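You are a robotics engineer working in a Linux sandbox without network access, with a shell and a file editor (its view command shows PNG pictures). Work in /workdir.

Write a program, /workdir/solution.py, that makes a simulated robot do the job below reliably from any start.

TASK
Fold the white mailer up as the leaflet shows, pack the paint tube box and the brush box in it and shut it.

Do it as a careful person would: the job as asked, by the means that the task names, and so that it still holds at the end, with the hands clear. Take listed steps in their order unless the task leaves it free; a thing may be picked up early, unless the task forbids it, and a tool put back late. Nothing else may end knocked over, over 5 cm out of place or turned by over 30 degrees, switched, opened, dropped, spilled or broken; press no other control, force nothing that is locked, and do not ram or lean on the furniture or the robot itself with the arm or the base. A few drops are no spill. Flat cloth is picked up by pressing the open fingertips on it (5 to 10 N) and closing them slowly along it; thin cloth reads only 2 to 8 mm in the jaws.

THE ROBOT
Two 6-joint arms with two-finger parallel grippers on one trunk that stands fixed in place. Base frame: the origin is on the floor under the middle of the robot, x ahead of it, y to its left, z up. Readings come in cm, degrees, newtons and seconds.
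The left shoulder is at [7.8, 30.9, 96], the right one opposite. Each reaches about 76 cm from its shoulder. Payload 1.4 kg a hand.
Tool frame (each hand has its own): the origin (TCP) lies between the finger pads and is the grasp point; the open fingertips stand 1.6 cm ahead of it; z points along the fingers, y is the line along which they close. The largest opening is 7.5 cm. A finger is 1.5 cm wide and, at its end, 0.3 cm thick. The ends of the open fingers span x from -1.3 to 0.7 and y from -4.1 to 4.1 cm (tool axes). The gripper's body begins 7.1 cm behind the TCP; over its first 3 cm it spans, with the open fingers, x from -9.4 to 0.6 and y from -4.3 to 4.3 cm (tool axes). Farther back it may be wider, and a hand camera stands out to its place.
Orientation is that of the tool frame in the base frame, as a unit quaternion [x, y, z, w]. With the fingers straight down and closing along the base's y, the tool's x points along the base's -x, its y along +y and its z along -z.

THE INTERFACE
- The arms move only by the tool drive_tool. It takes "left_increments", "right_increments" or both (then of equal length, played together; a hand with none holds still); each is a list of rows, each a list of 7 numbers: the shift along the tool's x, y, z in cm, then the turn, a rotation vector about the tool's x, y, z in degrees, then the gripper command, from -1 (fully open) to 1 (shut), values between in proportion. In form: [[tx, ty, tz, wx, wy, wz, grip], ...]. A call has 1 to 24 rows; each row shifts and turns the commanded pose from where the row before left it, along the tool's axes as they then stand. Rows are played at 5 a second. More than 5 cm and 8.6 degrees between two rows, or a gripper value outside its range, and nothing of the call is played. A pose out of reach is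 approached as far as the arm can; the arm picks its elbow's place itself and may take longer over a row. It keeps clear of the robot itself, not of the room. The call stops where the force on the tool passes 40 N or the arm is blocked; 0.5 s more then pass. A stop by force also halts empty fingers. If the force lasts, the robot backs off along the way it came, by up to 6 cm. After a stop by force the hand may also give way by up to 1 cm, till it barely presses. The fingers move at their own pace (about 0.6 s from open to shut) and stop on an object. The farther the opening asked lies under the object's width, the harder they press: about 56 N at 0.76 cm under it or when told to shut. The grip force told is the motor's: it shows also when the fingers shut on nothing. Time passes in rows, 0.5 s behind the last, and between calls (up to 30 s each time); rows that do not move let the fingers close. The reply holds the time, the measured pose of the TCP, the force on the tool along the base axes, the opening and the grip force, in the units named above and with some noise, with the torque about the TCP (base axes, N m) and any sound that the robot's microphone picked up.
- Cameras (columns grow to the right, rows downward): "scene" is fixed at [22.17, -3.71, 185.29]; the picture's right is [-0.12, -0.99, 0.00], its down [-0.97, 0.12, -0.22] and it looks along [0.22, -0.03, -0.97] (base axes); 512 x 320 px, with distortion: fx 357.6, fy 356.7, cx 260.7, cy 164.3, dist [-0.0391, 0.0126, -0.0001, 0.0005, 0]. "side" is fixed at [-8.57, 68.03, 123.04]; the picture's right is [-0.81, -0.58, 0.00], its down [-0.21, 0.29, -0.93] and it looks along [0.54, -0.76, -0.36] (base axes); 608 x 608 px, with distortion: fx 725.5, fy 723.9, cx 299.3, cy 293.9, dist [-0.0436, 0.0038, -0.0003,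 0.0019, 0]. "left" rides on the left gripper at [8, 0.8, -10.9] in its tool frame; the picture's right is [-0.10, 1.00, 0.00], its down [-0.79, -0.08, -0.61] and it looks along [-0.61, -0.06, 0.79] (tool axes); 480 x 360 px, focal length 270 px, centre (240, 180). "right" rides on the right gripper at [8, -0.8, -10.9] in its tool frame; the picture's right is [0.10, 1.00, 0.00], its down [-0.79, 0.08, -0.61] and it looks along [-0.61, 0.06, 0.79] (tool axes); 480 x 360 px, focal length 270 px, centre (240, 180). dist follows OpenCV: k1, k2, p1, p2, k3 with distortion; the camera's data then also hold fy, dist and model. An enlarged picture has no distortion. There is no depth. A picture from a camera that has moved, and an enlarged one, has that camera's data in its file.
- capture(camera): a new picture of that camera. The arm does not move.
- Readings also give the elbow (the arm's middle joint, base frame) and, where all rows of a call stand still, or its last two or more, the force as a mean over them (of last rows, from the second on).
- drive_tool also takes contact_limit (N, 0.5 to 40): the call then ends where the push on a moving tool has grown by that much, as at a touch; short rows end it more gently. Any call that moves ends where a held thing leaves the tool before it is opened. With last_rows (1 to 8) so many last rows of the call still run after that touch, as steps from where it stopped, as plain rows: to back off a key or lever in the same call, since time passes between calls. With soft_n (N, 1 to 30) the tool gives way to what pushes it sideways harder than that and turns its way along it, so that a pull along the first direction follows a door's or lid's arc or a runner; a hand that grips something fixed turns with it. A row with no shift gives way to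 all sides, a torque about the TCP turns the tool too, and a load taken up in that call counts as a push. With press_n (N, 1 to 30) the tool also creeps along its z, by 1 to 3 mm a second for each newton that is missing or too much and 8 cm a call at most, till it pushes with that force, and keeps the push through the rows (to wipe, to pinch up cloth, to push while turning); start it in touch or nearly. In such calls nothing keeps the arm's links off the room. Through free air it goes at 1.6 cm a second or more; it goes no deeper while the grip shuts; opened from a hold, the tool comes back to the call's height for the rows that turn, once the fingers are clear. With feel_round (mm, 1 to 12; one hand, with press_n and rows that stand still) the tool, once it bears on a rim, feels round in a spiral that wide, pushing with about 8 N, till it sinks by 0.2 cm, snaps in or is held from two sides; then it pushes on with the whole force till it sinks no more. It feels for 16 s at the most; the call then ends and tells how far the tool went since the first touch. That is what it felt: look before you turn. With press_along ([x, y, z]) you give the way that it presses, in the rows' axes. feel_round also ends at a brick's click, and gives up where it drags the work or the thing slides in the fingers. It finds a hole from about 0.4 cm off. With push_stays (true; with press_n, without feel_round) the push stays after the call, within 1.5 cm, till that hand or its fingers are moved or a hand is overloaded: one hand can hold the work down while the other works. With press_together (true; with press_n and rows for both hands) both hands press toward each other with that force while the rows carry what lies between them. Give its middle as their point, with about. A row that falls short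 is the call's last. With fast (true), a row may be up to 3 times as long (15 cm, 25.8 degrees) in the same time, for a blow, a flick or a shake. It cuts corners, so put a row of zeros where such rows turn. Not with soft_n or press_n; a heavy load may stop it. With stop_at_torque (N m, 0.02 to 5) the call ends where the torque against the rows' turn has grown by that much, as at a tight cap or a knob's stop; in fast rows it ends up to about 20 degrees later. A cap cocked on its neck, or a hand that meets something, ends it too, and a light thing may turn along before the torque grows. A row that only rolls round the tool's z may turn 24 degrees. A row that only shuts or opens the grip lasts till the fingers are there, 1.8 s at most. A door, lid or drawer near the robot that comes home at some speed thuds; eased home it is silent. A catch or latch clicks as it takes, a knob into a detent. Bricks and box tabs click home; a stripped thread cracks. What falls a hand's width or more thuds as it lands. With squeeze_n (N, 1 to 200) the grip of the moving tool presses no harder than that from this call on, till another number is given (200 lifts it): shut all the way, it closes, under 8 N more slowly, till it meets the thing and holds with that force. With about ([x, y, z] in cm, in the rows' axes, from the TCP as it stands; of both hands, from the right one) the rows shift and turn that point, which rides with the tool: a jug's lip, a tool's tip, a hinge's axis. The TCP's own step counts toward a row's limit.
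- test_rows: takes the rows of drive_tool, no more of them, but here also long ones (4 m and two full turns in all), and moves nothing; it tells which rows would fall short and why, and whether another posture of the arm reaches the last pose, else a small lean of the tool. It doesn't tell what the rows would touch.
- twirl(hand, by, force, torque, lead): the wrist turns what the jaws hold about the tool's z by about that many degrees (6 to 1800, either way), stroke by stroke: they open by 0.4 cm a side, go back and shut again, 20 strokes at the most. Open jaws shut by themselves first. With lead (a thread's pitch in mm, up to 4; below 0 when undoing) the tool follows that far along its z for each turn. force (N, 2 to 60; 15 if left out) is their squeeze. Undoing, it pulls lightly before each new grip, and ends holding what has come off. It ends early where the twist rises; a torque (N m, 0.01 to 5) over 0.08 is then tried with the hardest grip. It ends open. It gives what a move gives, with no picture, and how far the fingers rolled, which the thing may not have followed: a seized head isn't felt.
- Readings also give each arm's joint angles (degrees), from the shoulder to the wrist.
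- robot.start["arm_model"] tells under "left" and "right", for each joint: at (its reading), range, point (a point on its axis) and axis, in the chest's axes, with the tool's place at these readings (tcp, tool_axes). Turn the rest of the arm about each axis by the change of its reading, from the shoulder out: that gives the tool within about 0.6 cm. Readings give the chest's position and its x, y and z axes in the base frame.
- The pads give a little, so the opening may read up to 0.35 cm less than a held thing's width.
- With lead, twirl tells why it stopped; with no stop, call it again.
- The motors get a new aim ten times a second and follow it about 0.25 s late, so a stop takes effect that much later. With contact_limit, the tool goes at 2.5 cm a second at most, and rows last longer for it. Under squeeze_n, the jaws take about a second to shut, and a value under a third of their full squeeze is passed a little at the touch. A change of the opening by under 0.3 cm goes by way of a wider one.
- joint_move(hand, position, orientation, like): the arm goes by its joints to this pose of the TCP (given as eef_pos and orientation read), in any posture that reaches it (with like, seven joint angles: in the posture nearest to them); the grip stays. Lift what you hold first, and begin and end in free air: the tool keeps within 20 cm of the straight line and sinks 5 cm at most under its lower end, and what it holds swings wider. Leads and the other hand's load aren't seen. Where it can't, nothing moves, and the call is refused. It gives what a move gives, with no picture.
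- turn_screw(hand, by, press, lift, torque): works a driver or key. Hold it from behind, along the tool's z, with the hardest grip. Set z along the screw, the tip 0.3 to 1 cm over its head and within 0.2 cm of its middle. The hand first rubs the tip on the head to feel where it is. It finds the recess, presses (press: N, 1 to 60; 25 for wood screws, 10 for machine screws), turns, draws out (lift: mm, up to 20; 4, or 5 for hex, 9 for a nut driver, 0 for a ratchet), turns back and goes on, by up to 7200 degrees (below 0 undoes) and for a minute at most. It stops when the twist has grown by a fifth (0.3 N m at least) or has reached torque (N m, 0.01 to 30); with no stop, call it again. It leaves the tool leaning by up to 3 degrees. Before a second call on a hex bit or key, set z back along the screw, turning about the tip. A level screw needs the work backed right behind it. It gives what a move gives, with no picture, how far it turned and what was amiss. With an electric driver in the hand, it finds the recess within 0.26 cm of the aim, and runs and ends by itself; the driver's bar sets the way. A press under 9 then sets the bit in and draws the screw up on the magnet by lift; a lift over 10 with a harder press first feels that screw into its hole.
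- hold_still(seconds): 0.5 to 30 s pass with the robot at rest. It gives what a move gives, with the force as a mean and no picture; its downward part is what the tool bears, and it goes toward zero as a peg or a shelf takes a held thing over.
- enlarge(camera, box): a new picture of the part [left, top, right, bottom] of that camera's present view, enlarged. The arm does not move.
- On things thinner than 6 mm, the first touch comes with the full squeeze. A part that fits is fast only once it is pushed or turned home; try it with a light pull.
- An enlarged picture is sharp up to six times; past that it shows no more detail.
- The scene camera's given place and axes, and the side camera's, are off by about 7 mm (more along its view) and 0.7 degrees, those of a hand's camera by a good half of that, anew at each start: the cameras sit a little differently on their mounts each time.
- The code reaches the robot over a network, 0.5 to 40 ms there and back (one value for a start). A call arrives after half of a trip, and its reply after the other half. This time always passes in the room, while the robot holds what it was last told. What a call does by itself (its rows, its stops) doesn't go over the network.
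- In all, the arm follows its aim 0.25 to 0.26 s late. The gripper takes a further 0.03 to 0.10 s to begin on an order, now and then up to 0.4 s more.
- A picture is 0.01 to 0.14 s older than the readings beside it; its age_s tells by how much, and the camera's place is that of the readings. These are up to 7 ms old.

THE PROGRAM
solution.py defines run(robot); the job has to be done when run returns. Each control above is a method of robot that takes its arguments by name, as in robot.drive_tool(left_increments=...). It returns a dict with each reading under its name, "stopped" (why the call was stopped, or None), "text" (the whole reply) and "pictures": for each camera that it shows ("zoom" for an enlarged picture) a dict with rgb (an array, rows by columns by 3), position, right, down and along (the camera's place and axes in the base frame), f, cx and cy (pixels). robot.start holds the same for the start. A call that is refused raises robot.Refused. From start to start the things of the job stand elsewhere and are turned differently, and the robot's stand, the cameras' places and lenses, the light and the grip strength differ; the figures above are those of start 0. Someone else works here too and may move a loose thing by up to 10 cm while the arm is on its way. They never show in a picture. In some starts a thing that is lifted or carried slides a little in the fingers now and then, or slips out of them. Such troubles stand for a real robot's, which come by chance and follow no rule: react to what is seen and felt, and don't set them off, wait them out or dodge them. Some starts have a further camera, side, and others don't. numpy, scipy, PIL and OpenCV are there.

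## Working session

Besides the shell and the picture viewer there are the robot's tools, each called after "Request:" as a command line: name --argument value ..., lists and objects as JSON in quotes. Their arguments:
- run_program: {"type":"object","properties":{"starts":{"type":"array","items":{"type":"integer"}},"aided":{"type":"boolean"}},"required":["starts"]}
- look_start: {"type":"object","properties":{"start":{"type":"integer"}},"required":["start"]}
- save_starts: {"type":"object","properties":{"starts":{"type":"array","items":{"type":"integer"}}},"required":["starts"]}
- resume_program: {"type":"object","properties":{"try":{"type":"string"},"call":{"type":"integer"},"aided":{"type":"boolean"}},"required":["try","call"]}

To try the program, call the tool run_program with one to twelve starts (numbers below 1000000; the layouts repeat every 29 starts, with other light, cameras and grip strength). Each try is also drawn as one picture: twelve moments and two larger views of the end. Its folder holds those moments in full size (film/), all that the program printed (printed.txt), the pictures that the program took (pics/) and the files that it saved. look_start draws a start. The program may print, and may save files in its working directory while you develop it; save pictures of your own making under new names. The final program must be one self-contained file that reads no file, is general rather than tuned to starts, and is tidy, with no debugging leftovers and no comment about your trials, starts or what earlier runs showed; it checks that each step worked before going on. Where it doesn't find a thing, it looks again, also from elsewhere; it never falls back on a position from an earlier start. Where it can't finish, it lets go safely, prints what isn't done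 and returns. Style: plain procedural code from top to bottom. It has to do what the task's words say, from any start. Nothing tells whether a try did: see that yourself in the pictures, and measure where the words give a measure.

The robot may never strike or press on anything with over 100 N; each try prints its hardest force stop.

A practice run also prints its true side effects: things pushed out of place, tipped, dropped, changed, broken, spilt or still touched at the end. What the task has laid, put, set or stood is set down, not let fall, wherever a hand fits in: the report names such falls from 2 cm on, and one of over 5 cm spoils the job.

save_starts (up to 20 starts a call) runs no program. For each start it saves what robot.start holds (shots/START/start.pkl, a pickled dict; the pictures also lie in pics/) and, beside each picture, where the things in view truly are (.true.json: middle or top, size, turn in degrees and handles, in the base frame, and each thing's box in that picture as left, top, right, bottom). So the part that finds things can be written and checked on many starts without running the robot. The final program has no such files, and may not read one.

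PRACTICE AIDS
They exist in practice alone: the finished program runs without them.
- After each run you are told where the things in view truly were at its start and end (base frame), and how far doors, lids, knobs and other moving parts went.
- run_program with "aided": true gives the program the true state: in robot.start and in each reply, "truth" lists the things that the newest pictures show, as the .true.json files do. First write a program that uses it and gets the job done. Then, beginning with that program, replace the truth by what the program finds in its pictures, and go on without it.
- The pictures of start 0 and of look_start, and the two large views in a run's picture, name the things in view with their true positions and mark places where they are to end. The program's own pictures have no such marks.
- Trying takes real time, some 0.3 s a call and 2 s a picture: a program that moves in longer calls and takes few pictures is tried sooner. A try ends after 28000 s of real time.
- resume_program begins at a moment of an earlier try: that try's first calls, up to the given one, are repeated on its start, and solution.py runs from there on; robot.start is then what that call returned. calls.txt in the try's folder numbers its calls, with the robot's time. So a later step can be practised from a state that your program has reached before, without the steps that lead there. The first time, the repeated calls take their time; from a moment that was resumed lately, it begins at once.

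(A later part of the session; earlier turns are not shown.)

Request:
run_program --starts '[118,145,146,147,148,149,150,151,152,154,155,161]' --aided true

```text
start 118: the program ran to its end; ended at 541 s after 338 calls; force stops 0; side effects: none; picture: runs/079_start118/film.png
truly, at the start (base frame, cm): white mailer middle [48.6, 7.9, 74.1], turned -111.0 degrees; paint tube box middle [59.6, -8.8, 76.0], turned -159.0 degrees; white mailer inside top [48.9, 7.8, 74.3], turned -111.0 degrees; brush box middle [48.8, 35.7, 75.5], turned -42.0 degrees; white mailer right inner wall middle [42.8, -7.3, 74.1], turned to -0.0 degrees (shut 90.0, open 0.0); white mailer right wall top middle [43.8, -4.8, 74.1], turned to -0.0 degrees (shut 90.0, open 0.0)
truly, at the end (base frame, cm): white mailer middle [40.4, 6.6, 74.1], turned -100.0 degrees; paint tube box middle [39.6, 6.5, 76.3], turned -101.0 degrees; white mailer inside top [40.8, 6.5, 74.3], turned -100.0 degrees; brush box middle [42.7, 6.5, 75.8], turned -100.0 degrees; white mailer right wall top middle [39.0, -1.3, 79.1], turned to 79.5 degrees (shut 90.0, open 0.0); white mailer left wall top middle [41.8, 14.5, 79.1], turned to 83.6 degrees (shut 90.0, open 0.0); white mailer right outer wall middle [38.9, -1.6, 76.6], turned to 89.5 degrees (shut 90.0, open 0.0); white mailer right lid wing middle [39.3, -0.4, 77.1], turned to 92.4 degrees (shut 90.0, open 0.0); white mailer right inner wall middle [39.1, -0.9, 76.8], turned to 99.5 degrees (shut 90.0, open 0.0); white mailer right front ear middle [36.5, -0.8, 76.5], turned to 89.4 degrees (shut 90.0, open 0.0); white mailer left outer wall middle [41.9, 14.8, 76.6], turned to 89.4 degrees (shut 90.0, open 0.0); white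 mailer left lid wing middle [41.8, 13.6, 77.1], turned to 92.7 degrees (shut 90.0, open 0.0); white mailer right back ear middle [41.4, -1.7, 76.4], turned to 89.3 degrees (shut 90.0, open 0.0); white mailer left inner wall middle [41.8, 14.1, 76.8], turned to 95.5 degrees (shut 90.0, open 0.0); white mailer left front ear middle [39.3, 15.0, 76.5], turned to 89.4 degrees (shut 90.0, open 0.0); white mailer left back ear middle [44.3, 14.1, 76.4], turned to 89.3 degrees (shut 90.0, open 0.0)
truly, parts that move: white mailer right inner wall turns from 90 (shut) to 0 (open) degrees: -0 at the start, -0 to 108.7 on the way, 99.5 at the end; white mailer right wall top turns from 90 (shut) to 0 (open) degrees: -0 at the start, -0 to 94.2 on the way, 79.5 at the end; white mailer left front ear turns from 90 (shut) to 0 (open) degrees: -0 at the start, -5.3 to 172 on the way, 89.4 at the end; white mailer front wall turns from 90 (shut) to 0 (open) degrees: 0 at the start, 0 to 138.6 on the way, 89.1 at the end; white mailer right front ear turns from 90 (shut) to 0 (open) degrees: -0 at the start, -1 to 172 on the way, 89.4 at the end; white mailer left outer wall turns from 90 (shut) to 0 (open) degrees: -0 at the start, -0 to 90.6 on the way, 89.4 at the end; white mailer left wall top turns from 90 (shut) to 0 (open) degrees: -0 at the start, -0 to 92.5 on the way, 83.6 at the end; white mailer left inner wall turns from 90 (shut) to 0 (open) degrees: 0 at the start, 0 to 114.4 on the way, 95.5 at the end
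The mailer is folded, packed and shut.

start 145: the program ran to its end; ended at 840 s after 441 calls; force stops 0; side effects: none; picture: runs/079_start145/film.png
truly, at the start (base frame, cm): white mailer middle [41.1, -4.9, 74.1], turned -91.0 degrees; paint tube box middle [55.9, -25.3, 76.0], turned -133.0 degrees; white mailer inside top [41.5, -4.9, 74.3], turned -91.0 degrees; brush box middle [56.6, 11.4, 75.5], turned -61.0 degrees; sponge middle [60.0, 76.0, 92.6]; measuring jug middle [72.0, 60.0, 98.2], turned 100.0 degrees; white mailer right inner wall middle [40.9, -21.2, 74.1], turned to 0.0 degrees (shut 90.0, open 0.0); top sink unit drawer middle [64.7, 73.1, 78.7], slid to 0.0 (shut 0.0, open 47.5); white mailer left inner wall middle [41.3, 11.4, 74.1], turned to -0.0 degrees (shut 90.0, open 0.0); white mailer right wall top middle [40.9, -18.5, 74.1], turned to -0.0 degrees (shut 90.0, open 0.0); white mailer left wall top middle [41.2, 8.7, 74.1], turned to -0.0 degrees (shut 90.0, open 0.0)
truly, at the end (base frame, cm): white mailer middle [40.0, 4.5, 74.1], turned -90.0 degrees; paint tube box middle [38.1, 4.7, 76.3], turned -89.0 degrees; white mailer inside top [40.4, 4.5, 74.3], turned -90.0 degrees; brush box middle [42.0, 4.4, 75.8], turned -92.0 degrees; white mailer left lid wing middle [39.8, 11.6, 80.2], turned to 93.6 degrees (shut 90.0, open 0.0); white mailer left wall top middle [39.9, 12.5, 79.1], turned to 87.8 degrees (shut 90.0, open 0.0); white mailer tuck flap middle [35.4, 4.4, 83.6], turned to 49.9 degrees (shut 90.0, open 0.0); white mailer left outer wall middle [39.9, 12.8, 76.6], turned to 89.4 degrees (shut 90.0, open 0.0); white mailer left inner wall middle [39.9, 12.1, 76.7], turned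 to 91.4 degrees (shut 90.0, open 0.0); white mailer left front ear middle [37.5, 12.5, 76.4], turned to 89.4 degrees (shut 90.0, open 0.0); white mailer right lid wing middle [39.8, -2.7, 80.2], turned to 92.1 degrees (shut 90.0, open 0.0); white mailer lid middle [40.8, 4.5, 81.6], turned to 51.9 degrees (shut 90.0, open 0.0); white mailer left back ear middle [42.4, 12.5, 76.4], turned to 89.4 degrees (shut 90.0, open 0.0); white mailer right wall top middle [40.0, -3.5, 79.1], turned to 80.6 degrees (shut 90.0, open 0.0); white mailer right outer wall middle [40.0, -3.9, 76.6], turned to 89.5 degrees (shut 90.0, open 0.0); white mailer right inner wall middle [40.0, -3.2, 76.8], turned to 98.4 degrees (shut 90.0, open 0.0)
truly, parts that move: white mailer right inner wall turns from 90 (shut) to 0 (open) degrees: 0 at the start, 0 to 110.7 on the way, 98.4 at the end; top sink unit drawer slides from 0 (shut) to 475 (open) mm: 0 at the start, 0 to 0 on the way, 0 at the end; white mailer left inner wall turns from 90 (shut) to 0 (open) degrees: -0 at the start, -0 to 113.7 on the way, 91.4 at the end; white mailer right wall top turns from 90 (shut) to 0 (open) degrees: -0 at the start, -0 to 96.7 on the way, 80.6 at the end; white mailer left wall top turns from 90 (shut) to 0 (open) degrees: -0 at the start, -0 to 96.7 on the way, 87.8 at the end; white mailer right front ear turns from 90 (shut) to 0 (open) degrees: -0 at the start, -0.8 to 172.1 on the way, 89.3 at the end; white mailer right outer wall turns from 90 (shut) to 0 (open) degrees: -0 at the start, -2.5 to 90.7 on the way, 89.5 at the end; white mailer front wall turns from 90 (shut) to 0 (open) degrees: 0 at the start, 0 to 143.5 on the way, 91.6 at the end
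FORCED MISS
Stopped: the lid does not stay shut. Not done: shut the lid

start 146: the program ran to its end; ended at 529 s after 332 calls; force stops 0; side effects: none; picture: runs/079_start146/film.png
truly, at the start (base frame, cm): white mailer middle [46.3, 4.8, 74.1], turned -89.0 degrees; paint tube box middle [60.0, -15.5, 76.0], turned -118.0 degrees; white mailer inside top [46.7, 4.8, 74.3], turned -89.0 degrees; brush box middle [59.7, 21.8, 75.5], turned -52.0 degrees; white mailer left inner wall middle [46.1, 21.1, 74.1], turned to -0.0 degrees (shut 90.0, open 0.0); white mailer right inner wall middle [46.5, -11.5, 74.1], turned to 0.0 degrees (shut 90.0, open 0.0); white mailer left wall top middle [46.2, 18.4, 74.1], turned to -0.0 degrees (shut 90.0, open 0.0)
truly, at the end (base frame, cm): white mailer middle [39.2, 5.7, 74.1], turned -99.0 degrees; paint tube box middle [38.0, 6.0, 76.3], turned -99.0 degrees; white mailer inside top [39.6, 5.6, 74.3], turned -99.0 degrees; brush box middle [41.3, 5.5, 75.8], turned -100.0 degrees; white mailer left wall top middle [40.5, 13.6, 79.1], turned to 88.5 degrees (shut 90.0, open 0.0); white mailer right wall top middle [38.0, -2.2, 79.1], turned to 88.3 degrees (shut 90.0, open 0.0); white mailer left outer wall middle [40.5, 14.0, 76.6], turned to 89.4 degrees (shut 90.0, open 0.0); white mailer right outer wall middle [38.0, -2.6, 76.6], turned to 89.4 degrees (shut 90.0, open 0.0); white mailer left lid wing middle [40.5, 12.7, 77.1], turned to 93.1 degrees (shut 90.0, open 0.0); white mailer right lid wing middle [38.3, -1.4, 77.1], turned to 92.7 degrees (shut 90.0, open 0.0); white mailer right front ear middle [35.5, -1.8, 76.5], turned to 89.3 degrees (shut 90.0, open 0.0);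 white mailer left inner wall middle [40.4, 13.2, 76.7], turned to 90.7 degrees (shut 90.0, open 0.0); white mailer right inner wall middle [38.1, -1.9, 76.7], turned to 90.8 degrees (shut 90.0, open 0.0); white mailer left front ear middle [37.9, 14.0, 76.5], turned to 89.3 degrees (shut 90.0, open 0.0); white mailer left back ear middle [42.9, 13.2, 76.4], turned to 89.3 degrees (shut 90.0, open 0.0); white mailer right back ear middle [40.5, -2.6, 76.4], turned to 89.3 degrees (shut 90.0, open 0.0)
truly, parts that move: white mailer left inner wall turns from 90 (shut) to 0 (open) degrees: -0 at the start, -0 to 111.3 on the way, 90.7 at the end; white mailer right inner wall turns from 90 (shut) to 0 (open) degrees: 0 at the start, 0 to 115.1 on the way, 90.8 at the end; white mailer left wall top turns from 90 (shut) to 0 (open) degrees: -0 at the start, -0 to 96 on the way, 88.5 at the end; white mailer left front ear turns from 90 (shut) to 0 (open) degrees: -0 at the start, -9.2 to 172 on the way, 89.3 at the end; white mailer left outer wall turns from 90 (shut) to 0 (open) degrees: -0 at the start, -1.8 to 90.7 on the way, 89.4 at the end; white mailer front wall turns from 90 (shut) to 0 (open) degrees: 0 at the start, 0 to 146.4 on the way, 89.3 at the end; white mailer right front ear turns from 90 (shut) to 0 (open) degrees: -0 at the start, -22.7 to 172 on the way, 89.3 at the end; white mailer right wall top turns from 90 (shut) to 0 (open) degrees: -0 at the start, -0 to 95.1 on the way, 88.3 at the end
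The mailer is folded, packed and shut.

start 147: the program ran to its end; ended at 851 s after 445 calls; force stops 0; side effects: none; picture: runs/079_start147/film.png
truly, at the start (base frame, cm): white mailer middle [48.6, 7.9, 74.1], turned -111.0 degrees; paint tube box middle [59.6, -8.8, 76.0], turned -159.0 degrees; white mailer inside top [48.9, 7.8, 74.3], turned -111.0 degrees; brush box middle [48.8, 35.7, 75.5], turned -42.0 degrees; white mailer left front ear middle [45.8, 19.5, 74.1], turned to -0.0 degrees (shut 90.0, open 0.0); white mailer front wall middle [42.2, 10.3, 74.1], turned to 0.0 degrees (shut 90.0, open 0.0); white mailer left outer wall middle [52.4, 18.0, 74.1], turned to -0.0 degrees (shut 90.0, open 0.0); white mailer left wall top middle [53.4, 20.6, 74.1], turned to -0.0 degrees (shut 90.0, open 0.0); white mailer left inner wall middle [54.3, 23.2, 74.1], turned to 0.0 degrees (shut 90.0, open 0.0); white mailer right front ear middle [38.8, 1.1, 74.1], turned to -0.0 degrees (shut 90.0, open 0.0); white mailer left back ear middle [58.3, 14.8, 74.1], turned to 0.0 degrees (shut 90.0, open 0.0); white mailer right outer wall middle [44.7, -2.2, 74.1], turned to -0.0 degrees (shut 90.0, open 0.0); white mailer back wall middle [55.0, 5.5, 74.1], turned to -0.0 degrees (shut 90.0, open 0.0); white mailer right wall top middle [43.8, -4.8, 74.1], turned to -0.0 degrees (shut 90.0, open 0.0); white mailer right inner wall middle [42.8, -7.3, 74.1], turned to -0.0 degrees (shut 90.0, open 0.0); white mailer right back ear middle [51.3, -3.6, 74.1], turned to 0.0 degrees (shut 90.0, open 0.0)
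truly, at the end (base frame, cm): white mailer middle [39.7, 9.6, 74.1], turned -61.0 degrees; paint tube box middle [39.8, 9.6, 76.3], turned -71.0 degrees; white mailer inside top [40.0, 9.8, 74.3], turned -61.0 degrees; brush box middle [42.2, 10.9, 75.8], turned -66.0 degrees; white mailer right lid wing middle [42.9, 3.3, 80.2], turned to 93.0 degrees (shut 90.0, open 0.0); white mailer right wall top middle [43.5, 2.6, 79.1], turned to 79.2 degrees (shut 90.0, open 0.0); white mailer tuck flap middle [35.6, 7.4, 84.0], turned to 38.4 degrees (shut 90.0, open 0.0); white mailer right outer wall middle [43.7, 2.3, 76.6], turned to 89.5 degrees (shut 90.0, open 0.0); white mailer lid middle [40.4, 10.0, 81.6], turned to 52.0 degrees (shut 90.0, open 0.0); white mailer right back ear middle [45.7, 3.8, 76.4], turned to 89.4 degrees (shut 90.0, open 0.0); white mailer left lid wing middle [36.1, 15.8, 80.2], turned to 93.7 degrees (shut 90.0, open 0.0); white mailer left wall top middle [35.8, 16.7, 79.1], turned to 90.2 degrees (shut 90.0, open 0.0); white mailer back wall middle [43.5, 11.7, 76.6], turned to 91.6 degrees (shut 90.0, open 0.0); white mailer front wall middle [35.9, 7.6, 76.6], turned to 91.6 degrees (shut 90.0, open 0.0); white mailer left outer wall middle [35.7, 17.0, 76.6], turned to 89.4 degrees (shut 90.0, open 0.0); white mailer left inner wall middle [36.0, 16.3, 76.7], turned to 89.0 degrees (shut 90.0, open 0.0)
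truly, parts that move: white mailer left front ear turns from 90 (shut) to 0 (open) degrees: -0 at the start, -8.6 to 172 on the way, 89.4 at the end; white mailer front wall turns from 90 (shut) to 0 (open) degrees: 0 at the start, 0 to 140.7 on the way, 91.6 at the end; white mailer left outer wall turns from 90 (shut) to 0 (open) degrees: -0 at the start, -0 to 90.7 on the way, 89.4 at the end; white mailer left wall top turns from 90 (shut) to 0 (open) degrees: -0 at the start, -0 to 94.5 on the way, 90.2 at the end; white mailer left inner wall turns from 90 (shut) to 0 (open) degrees: 0 at the start, 0 to 113.1 on the way, 89 at the end; white mailer right front ear turns from 90 (shut) to 0 (open) degrees: -0 at the start, -1 to 172 on the way, 89.4 at the end; white mailer left back ear turns from 90 (shut) to 0 (open) degrees: 0 at the start, -1.2 to 172 on the way, 89.4 at the end; white mailer right outer wall turns from 90 (shut) to 0 (open) degrees: -0 at the start, -1.8 to 90.6 on the way, 89.5 at the end
FORCED MISS
311 shut_lid:11 TEXT ['stopped in row 13 (right hand): the arm was blocked; the commanded 
316 square_front:2 TEXT ['stopped in row 8 (right hand): the arm was blocked; the commande
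317 square_front:2 TEXT ['stopped in row 12 (right hand): the arm was blocked; the command
Stopped: the lid does not stay shut. Not done: shut the lid

start 148: the program ran to its end; ended at 859 s after 447 calls; force stops 2, the hardest at 40 N; side effects: none; picture: runs/079_start148/film.png
truly, at the start (base frame, cm): white mailer middle [46.5, 9.5, 74.1], turned -102.0 degrees; paint tube box middle [61.1, -14.5, 76.0], turned -175.0 degrees; white mailer inside top [46.9, 9.4, 74.3], turned -102.0 degrees; brush box middle [62.3, 25.2, 75.5], turned -14.0 degrees; white mailer front wall middle [39.8, 10.9, 74.1], turned to 0.0 degrees (shut 90.0, open 0.0); white mailer left front ear middle [42.0, 20.5, 74.1], turned to -0.0 degrees (shut 90.0, open 0.0); white mailer right front ear middle [37.9, 1.2, 74.1], turned to -0.0 degrees (shut 90.0, open 0.0); white mailer left outer wall middle [48.7, 20.0, 74.1], turned to -0.0 degrees (shut 90.0, open 0.0); white mailer left wall top middle [49.3, 22.8, 74.1], turned to -0.0 degrees (shut 90.0, open 0.0); white mailer left inner wall middle [49.9, 25.4, 74.1], turned to -0.0 degrees (shut 90.0, open 0.0); white mailer right outer wall middle [44.3, -1.1, 74.1], turned to -0.0 degrees (shut 90.0, open 0.0); white mailer right wall top middle [43.7, -3.8, 74.1], turned to -0.0 degrees (shut 90.0, open 0.0); white mailer left back ear middle [55.1, 17.7, 74.1], turned to 0.0 degrees (shut 90.0, open 0.0); white mailer back wall middle [53.2, 8.0, 74.1], turned to -0.0 degrees (shut 90.0, open 0.0); white mailer right inner wall middle [43.1, -6.5, 74.1], turned to 0.0 degrees (shut 90.0, open 0.0); white mailer right back ear middle [51.0, -1.6, 74.1], turned to 0.0 degrees (shut 90.0, open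 0.0)
truly, at the end (base frame, cm): white mailer middle [35.2, 7.8, 74.1], turned -82.0 degrees; paint tube box middle [33.8, 8.0, 76.3], turned -90.0 degrees; white mailer inside top [35.6, 7.9, 74.3], turned -82.0 degrees; brush box middle [37.7, 8.2, 75.8], turned -90.0 degrees; white mailer left lid wing middle [34.0, 14.9, 80.2], turned to 92.9 degrees (shut 90.0, open 0.0); white mailer right lid wing middle [35.9, 0.8, 80.2], turned to 92.5 degrees (shut 90.0, open 0.0); white mailer right wall top middle [36.2, -0.1, 79.1], turned to 79.1 degrees (shut 90.0, open 0.0); white mailer left wall top middle [34.1, 15.8, 79.0], turned to 93.8 degrees (shut 90.0, open 0.0); white mailer tuck flap middle [30.7, 7.2, 83.5], turned to 52.3 degrees (shut 90.0, open 0.0); white mailer left outer wall middle [34.1, 16.1, 76.6], turned to 89.5 degrees (shut 90.0, open 0.0); white mailer right outer wall middle [36.3, -0.4, 76.6], turned to 89.5 degrees (shut 90.0, open 0.0); white mailer right inner wall middle [36.2, 0.3, 76.8], turned to 99.9 degrees (shut 90.0, open 0.0); white mailer left inner wall middle [34.2, 15.4, 76.6], turned to 85.4 degrees (shut 90.0, open 0.0); white mailer lid middle [36.0, 8.0, 81.6], turned to 51.8 degrees (shut 90.0, open 0.0); white mailer right front ear middle [33.8, -0.4, 76.4], turned to 89.4 degrees (shut 90.0, open 0.0); white mailer left back ear middle [36.6, 16.1, 76.4], turned to 89.8 degrees (shut 90.0, open 0.0)
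truly, parts that move: white mailer front wall turns from 90 (shut) to 0 (open) degrees: 0 at the start, 0 to 149 on the way, 91.6 at the end; white mailer left front ear turns from 90 (shut) to 0 (open) degrees: -0 at the start, -29.3 to 172.1 on the way, 89.9 at the end; white mailer right front ear turns from 90 (shut) to 0 (open) degrees: -0 at the start, -13.5 to 172.1 on the way, 89.4 at the end; white mailer left outer wall turns from 90 (shut) to 0 (open) degrees: -0 at the start, -0 to 90.6 on the way, 89.5 at the end; white mailer left wall top turns from 90 (shut) to 0 (open) degrees: -0 at the start, -0 to 95.8 on the way, 93.8 at the end; white mailer left inner wall turns from 90 (shut) to 0 (open) degrees: -0 at the start, -0 to 113.8 on the way, 85.4 at the end; white mailer right outer wall turns from 90 (shut) to 0 (open) degrees: -0 at the start, -0.2 to 90.6 on the way, 89.5 at the end; white mailer right wall top turns from 90 (shut) to 0 (open) degrees: -0 at the start, -0 to 84 on the way, 79.1 at the end
66 take_lid:15 TEXT ['stopped in row 7 (right hand): the force on the tool passed its limi
91 take_front:8 TEXT ['stopped in row 9 (left hand): the force on the tool passed its limi
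FORCED MISS
309 shut_lid:11 TEXT ['stopped in row 12 (right hand): the arm was blocked; the commanded 
314 square_front:2 TEXT ['stopped in row 8 (right hand): the arm was blocked; the commande
315 square_front:2 TEXT ['stopped in row 12 (right hand): the arm was blocked; the command
316 square_front:3 TEXT ['stopped in row 12 (right hand): the arm was blocked; the command
Stopped: the lid does not stay shut. Not done: shut the lid

start 149: the program ran to its end; ended at 842 s after 445 calls; force stops 0; side effects: none; picture: runs/079_start149/film.png
truly, at the start (base frame, cm): white mailer middle [32.0, 8.4, 74.1], turned -80.0 degrees; paint tube box middle [50.8, -8.7, 76.0], turned -134.0 degrees; white mailer inside top [32.4, 8.5, 74.3], turned -80.0 degrees; brush box middle [40.5, 28.4, 75.5], turned -17.0 degrees; white mailer left inner wall middle [29.1, 24.5, 74.1], turned to -0.0 degrees (shut 90.0, open 0.0); white mailer left wall top middle [29.6, 21.8, 74.1], turned to -0.0 degrees (shut 90.0, open 0.0); white mailer left outer wall middle [30.1, 19.1, 74.1], turned to -0.0 degrees (shut 90.0, open 0.0); white mailer left back ear middle [36.8, 19.3, 74.1], turned to 0.0 degrees (shut 90.0, open 0.0); white mailer left front ear middle [23.7, 17.0, 74.1], turned to -0.0 degrees (shut 90.0, open 0.0); white mailer left lid wing middle [43.8, 19.6, 74.1], turned to 0.0 degrees (shut 90.0, open 0.0); white mailer back wall middle [38.7, 9.6, 74.1], turned to -0.0 degrees (shut 90.0, open 0.0); white mailer front wall middle [25.2, 7.3, 74.1], turned to 0.0 degrees (shut 90.0, open 0.0); white mailer lid middle [45.3, 10.8, 74.1], turned to -0.0 degrees (shut 90.0, open 0.0); white mailer tuck flap middle [51.5, 11.9, 74.1], turned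 to -0.0 degrees (shut 90.0, open 0.0); white mailer right back ear middle [40.3, -0.1, 74.1], turned to 0.0 degrees (shut 90.0, open 0.0); white mailer right front ear middle [27.1, -2.4, 74.1], turned to -0.0 degrees (shut 90.0, open 0.0)
truly, at the end (base frame, cm): white mailer middle [39.5, 4.7, 74.1], turned -81.0 degrees; paint tube box middle [38.1, 4.7, 76.3], turned -82.0 degrees; white mailer inside top [39.9, 4.8, 74.3], turned -81.0 degrees; brush box middle [41.2, 4.9, 75.8], turned -82.0 degrees; white mailer right lid wing middle [40.4, -2.3, 80.2], turned to 92.7 degrees (shut 90.0, open 0.0); white mailer right wall top middle [40.8, -3.2, 79.1], turned to 80.8 degrees (shut 90.0, open 0.0); white mailer tuck flap middle [35.0, 4.0, 83.5], turned to 52.5 degrees (shut 90.0, open 0.0); white mailer left lid wing middle [38.2, 11.8, 80.2], turned to 92.5 degrees (shut 90.0, open 0.0); white mailer right outer wall middle [40.8, -3.5, 76.6], turned to 89.5 degrees (shut 90.0, open 0.0); white mailer right front ear middle [38.3, -3.6, 76.4], turned to 89.3 degrees (shut 90.0, open 0.0); white mailer right inner wall middle [40.7, -2.8, 76.8], turned to 98.3 degrees (shut 90.0, open 0.0); white mailer lid middle [40.4, 4.9, 81.6], turned to 51.8 degrees (shut 90.0, open 0.0); white mailer left wall top middle [38.3, 12.7, 79.1], turned to 86.8 degrees (shut 90.0, open 0.0); white mailer right back ear middle [43.2, -2.8, 76.4], turned to 89.3 degrees (shut 90.0, open 0.0); white mailer left outer wall middle [38.2, 13.0, 76.6], turned to 89.4 degrees (shut 90.0, open 0.0); white mailer left inner wall middle [38.3, 12.3, 76.7], turned to 92.4 degrees (shut 90.0, open 0.0)
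truly, parts that move: white mailer left inner wall turns from 90 (shut) to 0 (open) degrees: -0 at the start, -0 to 114.9 on the way, 92.4 at the end; white mailer left wall top turns from 90 (shut) to 0 (open) degrees: -0 at the start, -0 to 94 on the way, 86.8 at the end; white mailer left outer wall turns from 90 (shut) to 0 (open) degrees: -0 at the start, -0 to 90.7 on the way, 89.4 at the end; white mailer left back ear turns from 90 (shut) to 0 (open) degrees: 0 at the start, -1.2 to 172 on the way, 90 at the end; white mailer left front ear turns from 90 (shut) to 0 (open) degrees: -0 at the start, -10.9 to 172 on the way, 89.8 at the end; white mailer left lid wing turns from 90 (shut) to 0 (open) degrees: 0 at the start, -2.2 to 172 on the way, 92.5 at the end; white mailer back wall turns from 90 (shut) to 0 (open) degrees: -0 at the start, -0.2 to 141.6 on the way, 91.6 at the end; white mailer front wall turns from 90 (shut) to 0 (open) degrees: 0 at the start, 0 to 141.7 on the way, 91.6 at the end
FORCED MISS
Stopped: the lid does not stay shut. Not done: shut the lid

start 150: the program ran to its end; ended at 555 s after 348 calls; force stops 0; side effects: none; picture: runs/079_start150/film.png
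truly, at the start (base frame, cm): white mailer middle [37.4, 7.3, 74.1], turned -88.0 degrees; paint tube box middle [51.8, -10.6, 76.0], turned -152.0 degrees; white mailer inside top [37.8, 7.3, 74.3], turned -88.0 degrees; brush box middle [51.3, 28.3, 75.5], turned -32.0 degrees; white mailer left inner wall middle [36.8, 23.5, 74.1], turned to -0.0 degrees (shut 90.0, open 0.0); white mailer right inner wall middle [38.0, -9.0, 74.1], turned to 0.0 degrees (shut 90.0, open 0.0); white mailer left wall top middle [36.9, 20.8, 74.1], turned to -0.0 degrees (shut 90.0, open 0.0); white mailer right wall top middle [37.9, -6.3, 74.1], turned to -0.0 degrees (shut 90.0, open 0.0); white mailer left front ear middle [30.3, 16.9, 74.1], turned to -0.0 degrees (shut 90.0, open 0.0); white mailer left outer wall middle [37.0, 18.1, 74.1], turned to -0.0 degrees (shut 90.0, open 0.0); white mailer right front ear middle [31.1, -2.8, 74.1], turned to -0.0 degrees (shut 90.0, open 0.0); white mailer right outer wall middle [37.8, -3.5, 74.1], turned to -0.0 degrees (shut 90.0, open 0.0)
truly, at the end (base frame, cm): white mailer middle [39.4, 6.1, 74.1], turned -97.0 degrees; paint tube box middle [38.8, 6.1, 76.3], turned -97.0 degrees; white mailer inside top [39.8, 6.0, 74.3], turned -97.0 degrees; brush box middle [40.9, 5.6, 75.8], turned -97.0 degrees; white mailer right wall top middle [38.5, -1.9, 79.1], turned to 89.7 degrees (shut 90.0, open 0.0); white mailer left wall top middle [40.4, 14.0, 79.0], turned to 92.4 degrees (shut 90.0, open 0.0); white mailer right outer wall middle [38.5, -2.2, 76.6], turned to 89.4 degrees (shut 90.0, open 0.0); white mailer left outer wall middle [40.4, 14.4, 76.6], turned to 89.4 degrees (shut 90.0, open 0.0); white mailer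 right lid wing middle [38.7, -1.0, 77.1], turned to 92.8 degrees (shut 90.0, open 0.0); white mailer left lid wing middle [40.4, 13.1, 77.1], turned to 91.9 degrees (shut 90.0, open 0.0); white mailer right inner wall middle [38.6, -1.5, 76.7], turned to 89.5 degrees (shut 90.0, open 0.0); white mailer left inner wall middle [40.3, 13.7, 76.6], turned to 86.8 degrees (shut 90.0, open 0.0); white mailer left front ear middle [37.8, 14.3, 76.5], turned to 89.3 degrees (shut 90.0, open 0.0); white mailer left back ear middle [42.8, 13.7, 76.4], turned to 89.3 degrees (shut 90.0, open 0.0); white mailer right back ear middle [41.0, -2.2, 76.4], turned to 89.3 degrees (shut 90.0, open 0.0); white mailer lid middle [39.5, 6.1, 78.8], turned to 91.8 degrees (shut 90.0, open 0.0)
truly, parts that move: white mailer left inner wall turns from 90 (shut) to 0 (open) degrees: -0 at the start, -0 to 113.2 on the way, 86.8 at the end; white mailer right inner wall turns from 90 (shut) to 0 (open) degrees: 0 at the start, 0 to 113.9 on the way, 89.5 at the end; white mailer left wall top turns from 90 (shut) to 0 (open) degrees: -0 at the start, -0 to 95.3 on the way, 92.4 at the end; white mailer right wall top turns from 90 (shut) to 0 (open) degrees: -0 at the start, -0 to 94.5 on the way, 89.7 at the end; white mailer left front ear turns from 90 (shut) to 0 (open) degrees: -0 at the start, -0.9 to 172 on the way, 89.3 at the end; white mailer left outer wall turns from 90 (shut) to 0 (open) degrees: -0 at the start, -3.4 to 90.5 on the way, 89.4 at the end; white mailer right front ear turns from 90 (shut) to 0 (open) degrees: -0 at the start, -11.8 to 172.1 on the way, 89.3 at the end; white mailer right outer wall turns from 90 (shut) to 0 (open) degrees: -0 at the start, -0 to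 90.4 on the way, 89.4 at the end
The mailer is folded, packed and shut.

start 151: the program ran to its end; ended at 529 s after 336 calls; force stops 0; side effects: none; picture: runs/079_start151/film.png
truly, at the start (base frame, cm): white mailer middle [45.8, -4.6, 74.1], turned -67.0 degrees; paint tube box middle [63.4, -13.4, 76.0], turned -169.0 degrees; white mailer inside top [46.1, -4.4, 74.3], turned -67.0 degrees; brush box middle [42.8, 20.2, 75.5], turned -27.0 degrees; white mailer left inner wall middle [39.3, 10.4, 74.1], turned to -0.0 degrees (shut 90.0, open 0.0); white mailer left wall top middle [40.4, 7.9, 74.1], turned to -0.0 degrees (shut 90.0, open 0.0); white mailer left outer wall middle [41.5, 5.4, 74.1], turned to -0.0 degrees (shut 90.0, open 0.0); white mailer left front ear middle [35.7, 1.8, 74.1], turned to -0.0 degrees (shut 90.0, open 0.0); white mailer left back ear middle [48.0, 7.1, 74.1], turned to 0.0 degrees (shut 90.0, open 0.0); white mailer front wall middle [39.5, -7.3, 74.1], turned to 0.0 degrees (shut 90.0, open 0.0); white mailer right front ear middle [43.5, -16.3, 74.1], turned to -0.0 degrees (shut 90.0, open 0.0); white mailer left lid wing middle [54.7, 9.0, 74.1], turned to 0.0 degrees (shut 90.0, open 0.0); white mailer right outer wall middle [50.0, -14.5, 74.1], turned to -0.0 degrees (shut 90.0, open 0.0); white mailer right wall top middle [51.1, -17.0, 74.1], turned to -0.0 degrees (shut 90.0, open 0.0); white mailer back wall middle [52.1, -1.8, 74.1], turned to -0.0 degrees (shut 90.0, open 0.0); white mailer right inner wall middle [52.2, -19.5, 74.1], turned to 0.0 degrees (shut 90.0, open 0.0)
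truly, at the end (base frame, cm): white mailer middle [39.1, 6.2, 74.1], turned -97.0 degrees; paint tube box middle [37.8, 6.2, 76.3], turned -97.0 degrees; white mailer inside top [39.5, 6.2, 74.3], turned -97.0 degrees; brush box middle [40.8, 6.0, 75.8], turned -97.0 degrees; white mailer right wall top middle [38.2, -1.7, 79.1], turned to 81.9 degrees (shut 90.0, open 0.0); white mailer left wall top middle [40.0, 14.2, 79.1], turned to 83.4 degrees (shut 90.0, open 0.0); white mailer right outer wall middle [38.1, -2.1, 76.6], turned to 89.5 degrees (shut 90.0, open 0.0); white mailer right lid wing middle [38.5, -0.8, 77.1], turned to 92.8 degrees (shut 90.0, open 0.0); white mailer right inner wall middle [38.2, -1.3, 76.8], turned to 97.1 degrees (shut 90.0, open 0.0); white mailer right front ear middle [35.6, -1.4, 76.4], turned to 89.3 degrees (shut 90.0, open 0.0); white mailer left outer wall middle [40.0, 14.5, 76.6], turned to 89.4 degrees (shut 90.0, open 0.0); white mailer left lid wing middle [40.1, 13.3, 77.1], turned to 93.4 degrees (shut 90.0, open 0.0); white mailer left inner wall middle [40.0, 13.8, 76.8], turned to 95.7 degrees (shut 90.0, open 0.0); white mailer left back ear middle [42.5, 13.9, 76.4], turned to 89.3 degrees (shut 90.0, open 0.0); white mailer right back ear middle [40.7, -2.0, 76.4], turned to 89.3 degrees (shut 90.0, open 0.0); white mailer left front ear middle [37.5, 14.5, 76.4], turned to 89.3 degrees (shut 90.0, open 0.0)
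truly, parts that move: white mailer left inner wall turns from 90 (shut) to 0 (open) degrees: -0 at the start, -0 to 111.7 on the way, 95.7 at the end; white mailer left wall top turns from 90 (shut) to 0 (open) degrees: -0 at the start, -0 to 88.7 on the way, 83.4 at the end; white mailer left outer wall turns from 90 (shut) to 0 (open) degrees: -0 at the start, -0 to 90.6 on the way, 89.4 at the end; white mailer left front ear turns from 90 (shut) to 0 (open) degrees: -0 at the start, -10.4 to 172 on the way, 89.3 at the end; white mailer left back ear turns from 90 (shut) to 0 (open) degrees: 0 at the start, -10.4 to 172 on the way, 89.3 at the end; white mailer front wall turns from 90 (shut) to 0 (open) degrees: 0 at the start, 0 to 147 on the way, 89.9 at the end; white mailer right front ear turns from 90 (shut) to 0 (open) degrees: -0 at the start, -24.5 to 172 on the way, 89.3 at the end; white mailer left lid wing turns from 90 (shut) to 0 (open) degrees: 0 at the start, -1.3 to 172 on the way, 93.4 at the end
The mailer is folded, packed and shut.

start 152: the program ran to its end; ended at 532 s after 334 calls; force stops 0; side effects: none; picture: runs/079_start152/film.png
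truly, at the start (base frame, cm): white mailer middle [28.4, 5.0, 74.1], turned -108.0 degrees; paint tube box middle [43.0, -14.7, 76.0], turned -134.0 degrees; white mailer inside top [28.8, 4.9, 74.3], turned -108.0 degrees; brush box middle [42.1, 26.5, 75.5], turned -48.0 degrees; white mailer left front ear middle [25.1, 16.4, 74.1], turned to -0.0 degrees (shut 90.0, open 0.0); white mailer left wall top middle [32.7, 17.9, 74.1], turned to -0.0 degrees (shut 90.0, open 0.0); white mailer left outer wall middle [31.8, 15.2, 74.1], turned to -0.0 degrees (shut 90.0, open 0.0); white mailer left inner wall middle [33.5, 20.5, 74.1], turned to -0.0 degrees (shut 90.0, open 0.0); white mailer left back ear middle [37.8, 12.2, 74.1], turned to 0.0 degrees (shut 90.0, open 0.0); white mailer front wall middle [21.9, 7.1, 74.1], turned to 0.0 degrees (shut 90.0, open 0.0); white mailer back wall middle [34.9, 2.8, 74.1], turned to -0.0 degrees (shut 90.0, open 0.0); white mailer left lid wing middle [44.1, 9.2, 74.1], turned to 0.0 degrees (shut 90.0, open 0.0); white mailer lid middle [41.3, 0.7, 74.1], turned to -0.0 degrees (shut 90.0, open 0.0); white mailer right front ear middle [19.0, -2.3, 74.1], turned to -0.0 degrees (shut 90.0, open 0.0); white mailer right outer wall middle [25.0, -5.3, 74.1], turned to -0.0 degrees (shut 90.0, open 0.0); white mailer right back ear middle [31.7, -6.5, 74.1], turned to 0.0 degrees (shut 90.0, open 0.0)
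truly, at the end (base frame, cm): white mailer middle [39.8, 6.7, 74.1], turned -97.0 degrees; paint tube box middle [38.4, 6.3, 76.3], turned -97.0 degrees; white mailer inside top [40.2, 6.7, 74.3], turned -97.0 degrees; brush box middle [41.6, 6.5, 75.8], turned -97.0 degrees; white mailer right wall top middle [38.8, -1.2, 79.1], turned to 80.7 degrees (shut 90.0, open 0.0); white mailer left wall top middle [40.9, 14.7, 79.1], turned to 85.0 degrees (shut 90.0, open 0.0); white mailer right outer wall middle [38.8, -1.6, 76.6], turned to 89.5 degrees (shut 90.0, open 0.0); white mailer right lid wing middle [39.1, -0.3, 77.1], turned to 93.2 degrees (shut 90.0, open 0.0); white mailer right inner wall middle [38.9, -0.8, 76.8], turned to 98.4 degrees (shut 90.0, open 0.0); white mailer left outer wall middle [40.9, 15.0, 76.6], turned to 89.4 degrees (shut 90.0, open 0.0); white mailer right front ear middle [36.3, -0.9, 76.4], turned to 89.3 degrees (shut 90.0, open 0.0); white mailer left lid wing middle [40.9, 13.8, 77.1], turned to 92.7 degrees (shut 90.0, open 0.0); white mailer left inner wall middle [40.8, 14.3, 76.7], turned to 94.2 degrees (shut 90.0, open 0.0); white mailer left front ear middle [38.3, 15.0, 76.4], turned to 89.3 degrees (shut 90.0, open 0.0); white mailer left back ear middle [43.3, 14.4, 76.4], turned to 89.3 degrees (shut 90.0, open 0.0); white mailer right back ear middle [41.3, -1.5, 76.4], turned to 89.4 degrees (shut 90.0, open 0.0)
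truly, parts that move: white mailer left front ear turns from 90 (shut) to 0 (open) degrees: -0 at the start, -0.9 to 172.1 on the way, 89.3 at the end; white mailer left wall top turns from 90 (shut) to 0 (open) degrees: -0 at the start, -0 to 97.1 on the way, 85 at the end; white mailer left outer wall turns from 90 (shut) to 0 (open) degrees: -0 at the start, -1.6 to 90.6 on the way, 89.4 at the end; white mailer left inner wall turns from 90 (shut) to 0 (open) degrees: -0 at the start, -0 to 111.8 on the way, 94.2 at the end; white mailer left back ear turns from 90 (shut) to 0 (open) degrees: 0 at the start, -13 to 172 on the way, 89.3 at the end; white mailer front wall turns from 90 (shut) to 0 (open) degrees: 0 at the start, 0 to 142.1 on the way, 89.9 at the end; white mailer back wall turns from 90 (shut) to 0 (open) degrees: -0 at the start, -0 to 142.4 on the way, 90.7 at the end; white mailer left lid wing turns from 90 (shut) to 0 (open) degrees: 0 at the start, -1.5 to 172 on the way, 92.7 at the end
The mailer is folded, packed and shut.

start 154: the program ran to its end; ended at 532 s after 334 calls; force stops 0; side effects: none; picture: runs/079_start154/film.png
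truly, at the start (base frame, cm): white mailer middle [42.7, 1.8, 74.1], turned -82.0 degrees; paint tube box middle [52.6, -16.9, 76.0], turned -124.0 degrees; white mailer inside top [43.1, 1.9, 74.3], turned -82.0 degrees; brush box middle [59.4, 22.3, 75.5], turned -30.0 degrees; measuring jug middle [67.0, 70.0, 98.2], turned 100.0 degrees; white mailer left inner wall middle [40.4, 18.0, 74.1], turned to -0.0 degrees (shut 90.0, open 0.0); top sink unit drawer middle [59.7, 83.1, 78.7], slid to 0.0 (shut 0.0, open 47.5); white mailer left wall top middle [40.8, 15.3, 74.1], turned to -0.0 degrees (shut 90.0, open 0.0); white mailer right inner wall middle [45.0, -14.3, 74.1], turned to 0.0 degrees (shut 90.0, open 0.0)
truly, at the end (base frame, cm): white mailer middle [38.9, 5.9, 74.1], turned -102.0 degrees; paint tube box middle [37.8, 6.3, 76.3], turned -101.0 degrees; white mailer inside top [39.3, 5.8, 74.3], turned -102.0 degrees; brush box middle [40.9, 5.2, 75.8], turned -102.0 degrees; white mailer right wall top middle [37.3, -2.0, 79.1], turned to 82.6 degrees (shut 90.0, open 0.0); white mailer left wall top middle [40.5, 13.7, 79.1], turned to 80.4 degrees (shut 90.0, open 0.0); white mailer right outer wall middle [37.2, -2.3, 76.6], turned to 89.5 degrees (shut 90.0, open 0.0); white mailer right lid wing middle [37.6, -1.1, 77.1], turned to 93.6 degrees (shut 90.0, open 0.0); white mailer right inner wall middle [37.4, -1.6, 76.8], turned to 96.4 degrees (shut 90.0, open 0.0); white mailer right front ear middle [34.8, -1.4, 76.5], turned to 89.3 degrees (shut 90.0, open 0.0); white mailer left outer wall middle [40.6, 14.1, 76.6], turned to 89.5 degrees (shut 90.0, open 0.0); white mailer left lid wing middle [40.5, 12.8, 77.1], turned to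 93.4 degrees (shut 90.0, open 0.0); white mailer left inner wall middle [40.5, 13.4, 76.8], turned to 98.6 degrees (shut 90.0, open 0.0); white mailer right back ear middle [39.8, -2.5, 76.4], turned to 89.3 degrees (shut 90.0, open 0.0); white mailer left front ear middle [38.0, 14.2, 76.5], turned to 89.4 degrees (shut 90.0, open 0.0); white mailer left back ear middle [43.0, 13.2, 76.4], turned to 89.3 degrees (shut 90.0, open 0.0)
truly, parts that move: white mailer left inner wall turns from 90 (shut) to 0 (open) degrees: -0 at the start, -0 to 109.4 on the way, 98.6 at the end; top sink unit drawer slides from 0 (shut) to 475 (open) mm: 0 at the start, 0 to 0 on the way, 0 at the end; white mailer left wall top turns from 90 (shut) to 0 (open) degrees: -0 at the start, -0 to 94.7 on the way, 80.4 at the end; white mailer right inner wall turns from 90 (shut) to 0 (open) degrees: 0 at the start, 0 to 112.8 on the way, 96.4 at the end; white mailer left front ear turns from 90 (shut) to 0 (open) degrees: -0 at the start, -0.8 to 172 on the way, 89.4 at the end; white mailer right front ear turns from 90 (shut) to 0 (open) degrees: -0 at the start, -14.1 to 172 on the way, 89.3 at the end; white mailer left outer wall turns from 90 (shut) to 0 (open) degrees: -0 at the start, -2.8 to 90.7 on the way, 89.5 at the end; white mailer right wall top turns from 90 (shut) to 0 (open) degrees: -0 at the start, -0 to 92 on the way, 82.6 at the end
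The mailer is folded, packed and shut.

start 155: the program ran to its end; ended at 535 s after 331 calls; force stops 0; side effects: none; picture: runs/079_start155/film.png
truly, at the start (base frame, cm): white mailer middle [37.7, -2.8, 74.1], turned -89.0 degrees; paint tube box middle [50.1, -22.7, 76.0], turned -153.0 degrees; white mailer inside top [38.1, -2.8, 74.3], turned -89.0 degrees; brush box middle [56.2, 17.6, 75.5], turned -46.0 degrees; white mailer right inner wall middle [37.9, -19.1, 74.1], turned to 0.0 degrees (shut 90.0, open 0.0); white mailer left inner wall middle [37.6, 13.5, 74.1], turned to -0.0 degrees (shut 90.0, open 0.0); white mailer right wall top middle [37.8, -16.4, 74.1], turned to -0.0 degrees (shut 90.0, open 0.0); white mailer left wall top middle [37.6, 10.8, 74.1], turned to -0.0 degrees (shut 90.0, open 0.0); measuring jug middle [67.0, 65.0, 98.2], turned 100.0 degrees
truly, at the end (base frame, cm): white mailer middle [39.7, 7.0, 74.1], turned -91.0 degrees; paint tube box middle [37.8, 7.2, 76.3], turned -90.0 degrees; white mailer inside top [40.1, 7.0, 74.3], turned -91.0 degrees; brush box middle [41.3, 6.9, 75.8], turned -92.0 degrees; white mailer left wall top middle [39.8, 15.0, 79.1], turned to 87.6 degrees (shut 90.0, open 0.0); white mailer right wall top middle [39.5, -1.0, 79.1], turned to 79.3 degrees (shut 90.0, open 0.0); white mailer left outer wall middle [39.8, 15.3, 76.6], turned to 89.4 degrees (shut 90.0, open 0.0); white mailer left lid wing middle [40.0, 14.1, 77.1], turned to 93.4 degrees (shut 90.0, open 0.0); white mailer right outer wall middle [39.5, -1.4, 76.6], turned to 89.5 degrees (shut 90.0, open 0.0); white mailer left inner wall middle [39.8, 14.6, 76.7], turned to 91.5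 degrees (shut 90.0, open 0.0); white mailer right inner wall middle [39.5, -0.7, 76.8], turned to 99.7 degrees (shut 90.0, open 0.0); white mailer right lid wing middle [39.7, -0.1, 77.1], turned to 93.7 degrees (shut 90.0, open 0.0); white mailer right front ear middle [37.0, -1.0, 76.5], turned to 89.3 degrees (shut 90.0, open 0.0); white mailer left back ear middle [42.3, 14.9, 76.4], turned to 89.3 degrees (shut 90.0, open 0.0); white mailer left front ear middle [37.3, 15.0, 76.5], turned to 89.3 degrees (shut 90.0, open 0.0); white mailer right back ear middle [42.0, -1.1, 76.4], turned to 89.3 degrees (shut 90.0, open 0.0)
truly, parts that move: white mailer right inner wall turns from 90 (shut) to 0 (open) degrees: 0 at the start, 0 to 110.6 on the way, 99.7 at the end; white mailer left inner wall turns from 90 (shut) to 0 (open) degrees: -0 at the start, -0 to 112.4 on the way, 91.5 at the end; white mailer right wall top turns from 90 (shut) to 0 (open) degrees: -0 at the start, -0 to 98.1 on the way, 79.3 at the end; white mailer left wall top turns from 90 (shut) to 0 (open) degrees: -0 at the start, -0 to 96.5 on the way, 87.6 at the end; white mailer right front ear turns from 90 (shut) to 0 (open) degrees: -0 at the start, -0.8 to 172 on the way, 89.3 at the end; white mailer right outer wall turns from 90 (shut) to 0 (open) degrees: -0 at the start, -3.3 to 90.6 on the way, 89.5 at the end; white mailer left front ear turns from 90 (shut) to 0 (open) degrees: -0 at the start, -13.5 to 172 on the way, 89.3 at the end; white mailer left outer wall turns from 90 (shut) to 0 (open) degrees: -0 at the start, -0 to 90.6 on the way, 89.4 at the end
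The mailer is folded, packed and shut.

start 161: the program ran to its end; ended at 518 s after 328 calls; force stops 0; side effects: none; picture: runs/079_start161/film.png
truly, at the start (base frame, cm): white mailer middle [46.7, 13.9, 74.1], turned -108.0 degrees; paint tube box middle [63.0, -9.7, 76.0], turned -144.0 degrees; white mailer inside top [47.1, 13.8, 74.3], turned -108.0 degrees; brush box middle [63.8, 34.2, 75.5], turned 6.0 degrees; white mailer right inner wall middle [41.6, -1.6, 74.1], turned to 0.0 degrees (shut 90.0, open 0.0); white mailer right wall top middle [42.5, 1.0, 74.1], turned to -0.0 degrees (shut 90.0, open 0.0); white mailer right front ear middle [37.3, 6.6, 74.1], turned to -0.0 degrees (shut 90.0, open 0.0); white mailer front wall middle [40.2, 16.0, 74.1], turned to 0.0 degrees (shut 90.0, open 0.0); white mailer left front ear middle [43.4, 25.3, 74.1], turned to -0.0 degrees (shut 90.0, open 0.0); white mailer right outer wall middle [43.3, 3.6, 74.1], turned to -0.0 degrees (shut 90.0, open 0.0); white mailer right back ear middle [50.0, 2.4, 74.1], turned to 0.0 degrees (shut 90.0, open 0.0); white mailer left outer wall middle [50.1, 24.1, 74.1], turned to -0.0 degrees (shut 90.0, open 0.0); white mailer left wall top middle [50.9, 26.8, 74.1], turned to -0.0 degrees (shut 90.0, open 0.0); white mailer left inner wall middle [51.8, 29.4, 74.1], turned to -0.0 degrees (shut 90.0, open 0.0); white mailer right lid wing middle [56.8, 1.2, 74.1], turned to 0.0 degrees (shut 90.0, open 0.0); white mailer left back ear middle [56.1, 21.2, 74.1], turned to 0.0 degrees (shut 90.0, open 0.0)
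truly, at the end (base frame, cm): white mailer middle [39.0, 6.0, 74.1], turned -100.0 degrees; paint tube box middle [37.9, 6.6, 76.3], turned -100.0 degrees; white mailer inside top [39.4, 6.0, 74.3], turned -100.0 degrees; brush box middle [41.2, 5.7, 75.8], turned -99.0 degrees; white mailer right wall top middle [37.7, -1.9, 79.1], turned to 80.0 degrees (shut 90.0, open 0.0); white mailer left wall top middle [40.4, 14.0, 79.1], turned to 80.6 degrees (shut 90.0, open 0.0); white mailer right outer wall middle [37.6, -2.2, 76.6], turned to 89.5 degrees (shut 90.0, open 0.0); white mailer right lid wing middle [38.0, -1.0, 77.1], turned to 93.4 degrees (shut 90.0, open 0.0); white mailer right inner wall middle [37.8, -1.5, 76.8], turned to 99.0 degrees (shut 90.0, open 0.0); white mailer right front ear middle [35.2, -1.4, 76.5], turned to 89.3 degrees (shut 90.0, open 0.0); white mailer left outer wall middle [40.4, 14.3, 76.6], turned to 89.5 degrees (shut 90.0, open 0.0); white mailer left lid wing middle [40.4, 13.0, 77.1], turned to 93.6 degrees (shut 90.0, open 0.0); white mailer left inner wall middle [40.3, 13.6, 76.8], turned to 98.4 degrees (shut 90.0, open 0.0); white mailer right back ear middle [40.1, -2.3, 76.4], turned to 89.3 degrees (shut 90.0, open 0.0); white mailer left front ear middle [37.8, 14.4, 76.5], turned to 89.3 degrees (shut 90.0, open 0.0); white mailer left back ear middle [42.8, 13.5, 76.4], turned to 89.3 degrees (shut 90.0, open 0.0)
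truly, parts that move: white mailer right inner wall turns from 90 (shut) to 0 (open) degrees: 0 at the start, 0 to 110.6 on the way, 99 at the end; white mailer right wall top turns from 90 (shut) to 0 (open) degrees: -0 at the start, -0 to 96.4 on the way, 80 at the end; white mailer right front ear turns from 90 (shut) to 0 (open) degrees: -0 at the start, -1 to 172 on the way, 89.3 at the end; white mailer front wall turns from 90 (shut) to 0 (open) degrees: 0 at the start, 0 to 142.7 on the way, 89.2 at the end; white mailer left front ear turns from 90 (shut) to 0 (open) degrees: -0 at the start, -12.9 to 172 on the way, 89.3 at the end; white mailer right outer wall turns from 90 (shut) to 0 (open) degrees: -0 at the start, -0.7 to 90.7 on the way, 89.5 at the end; white mailer right back ear turns from 90 (shut) to 0 (open) degrees: 0 at the start, -10.5 to 172 on the way, 89.3 at the end; white mailer left outer wall turns from 90 (shut) to 0 (open) degrees: -0 at the start, -0 to 90.6 on the way, 89.5 at the end
The mailer is folded, packed and shut.
```

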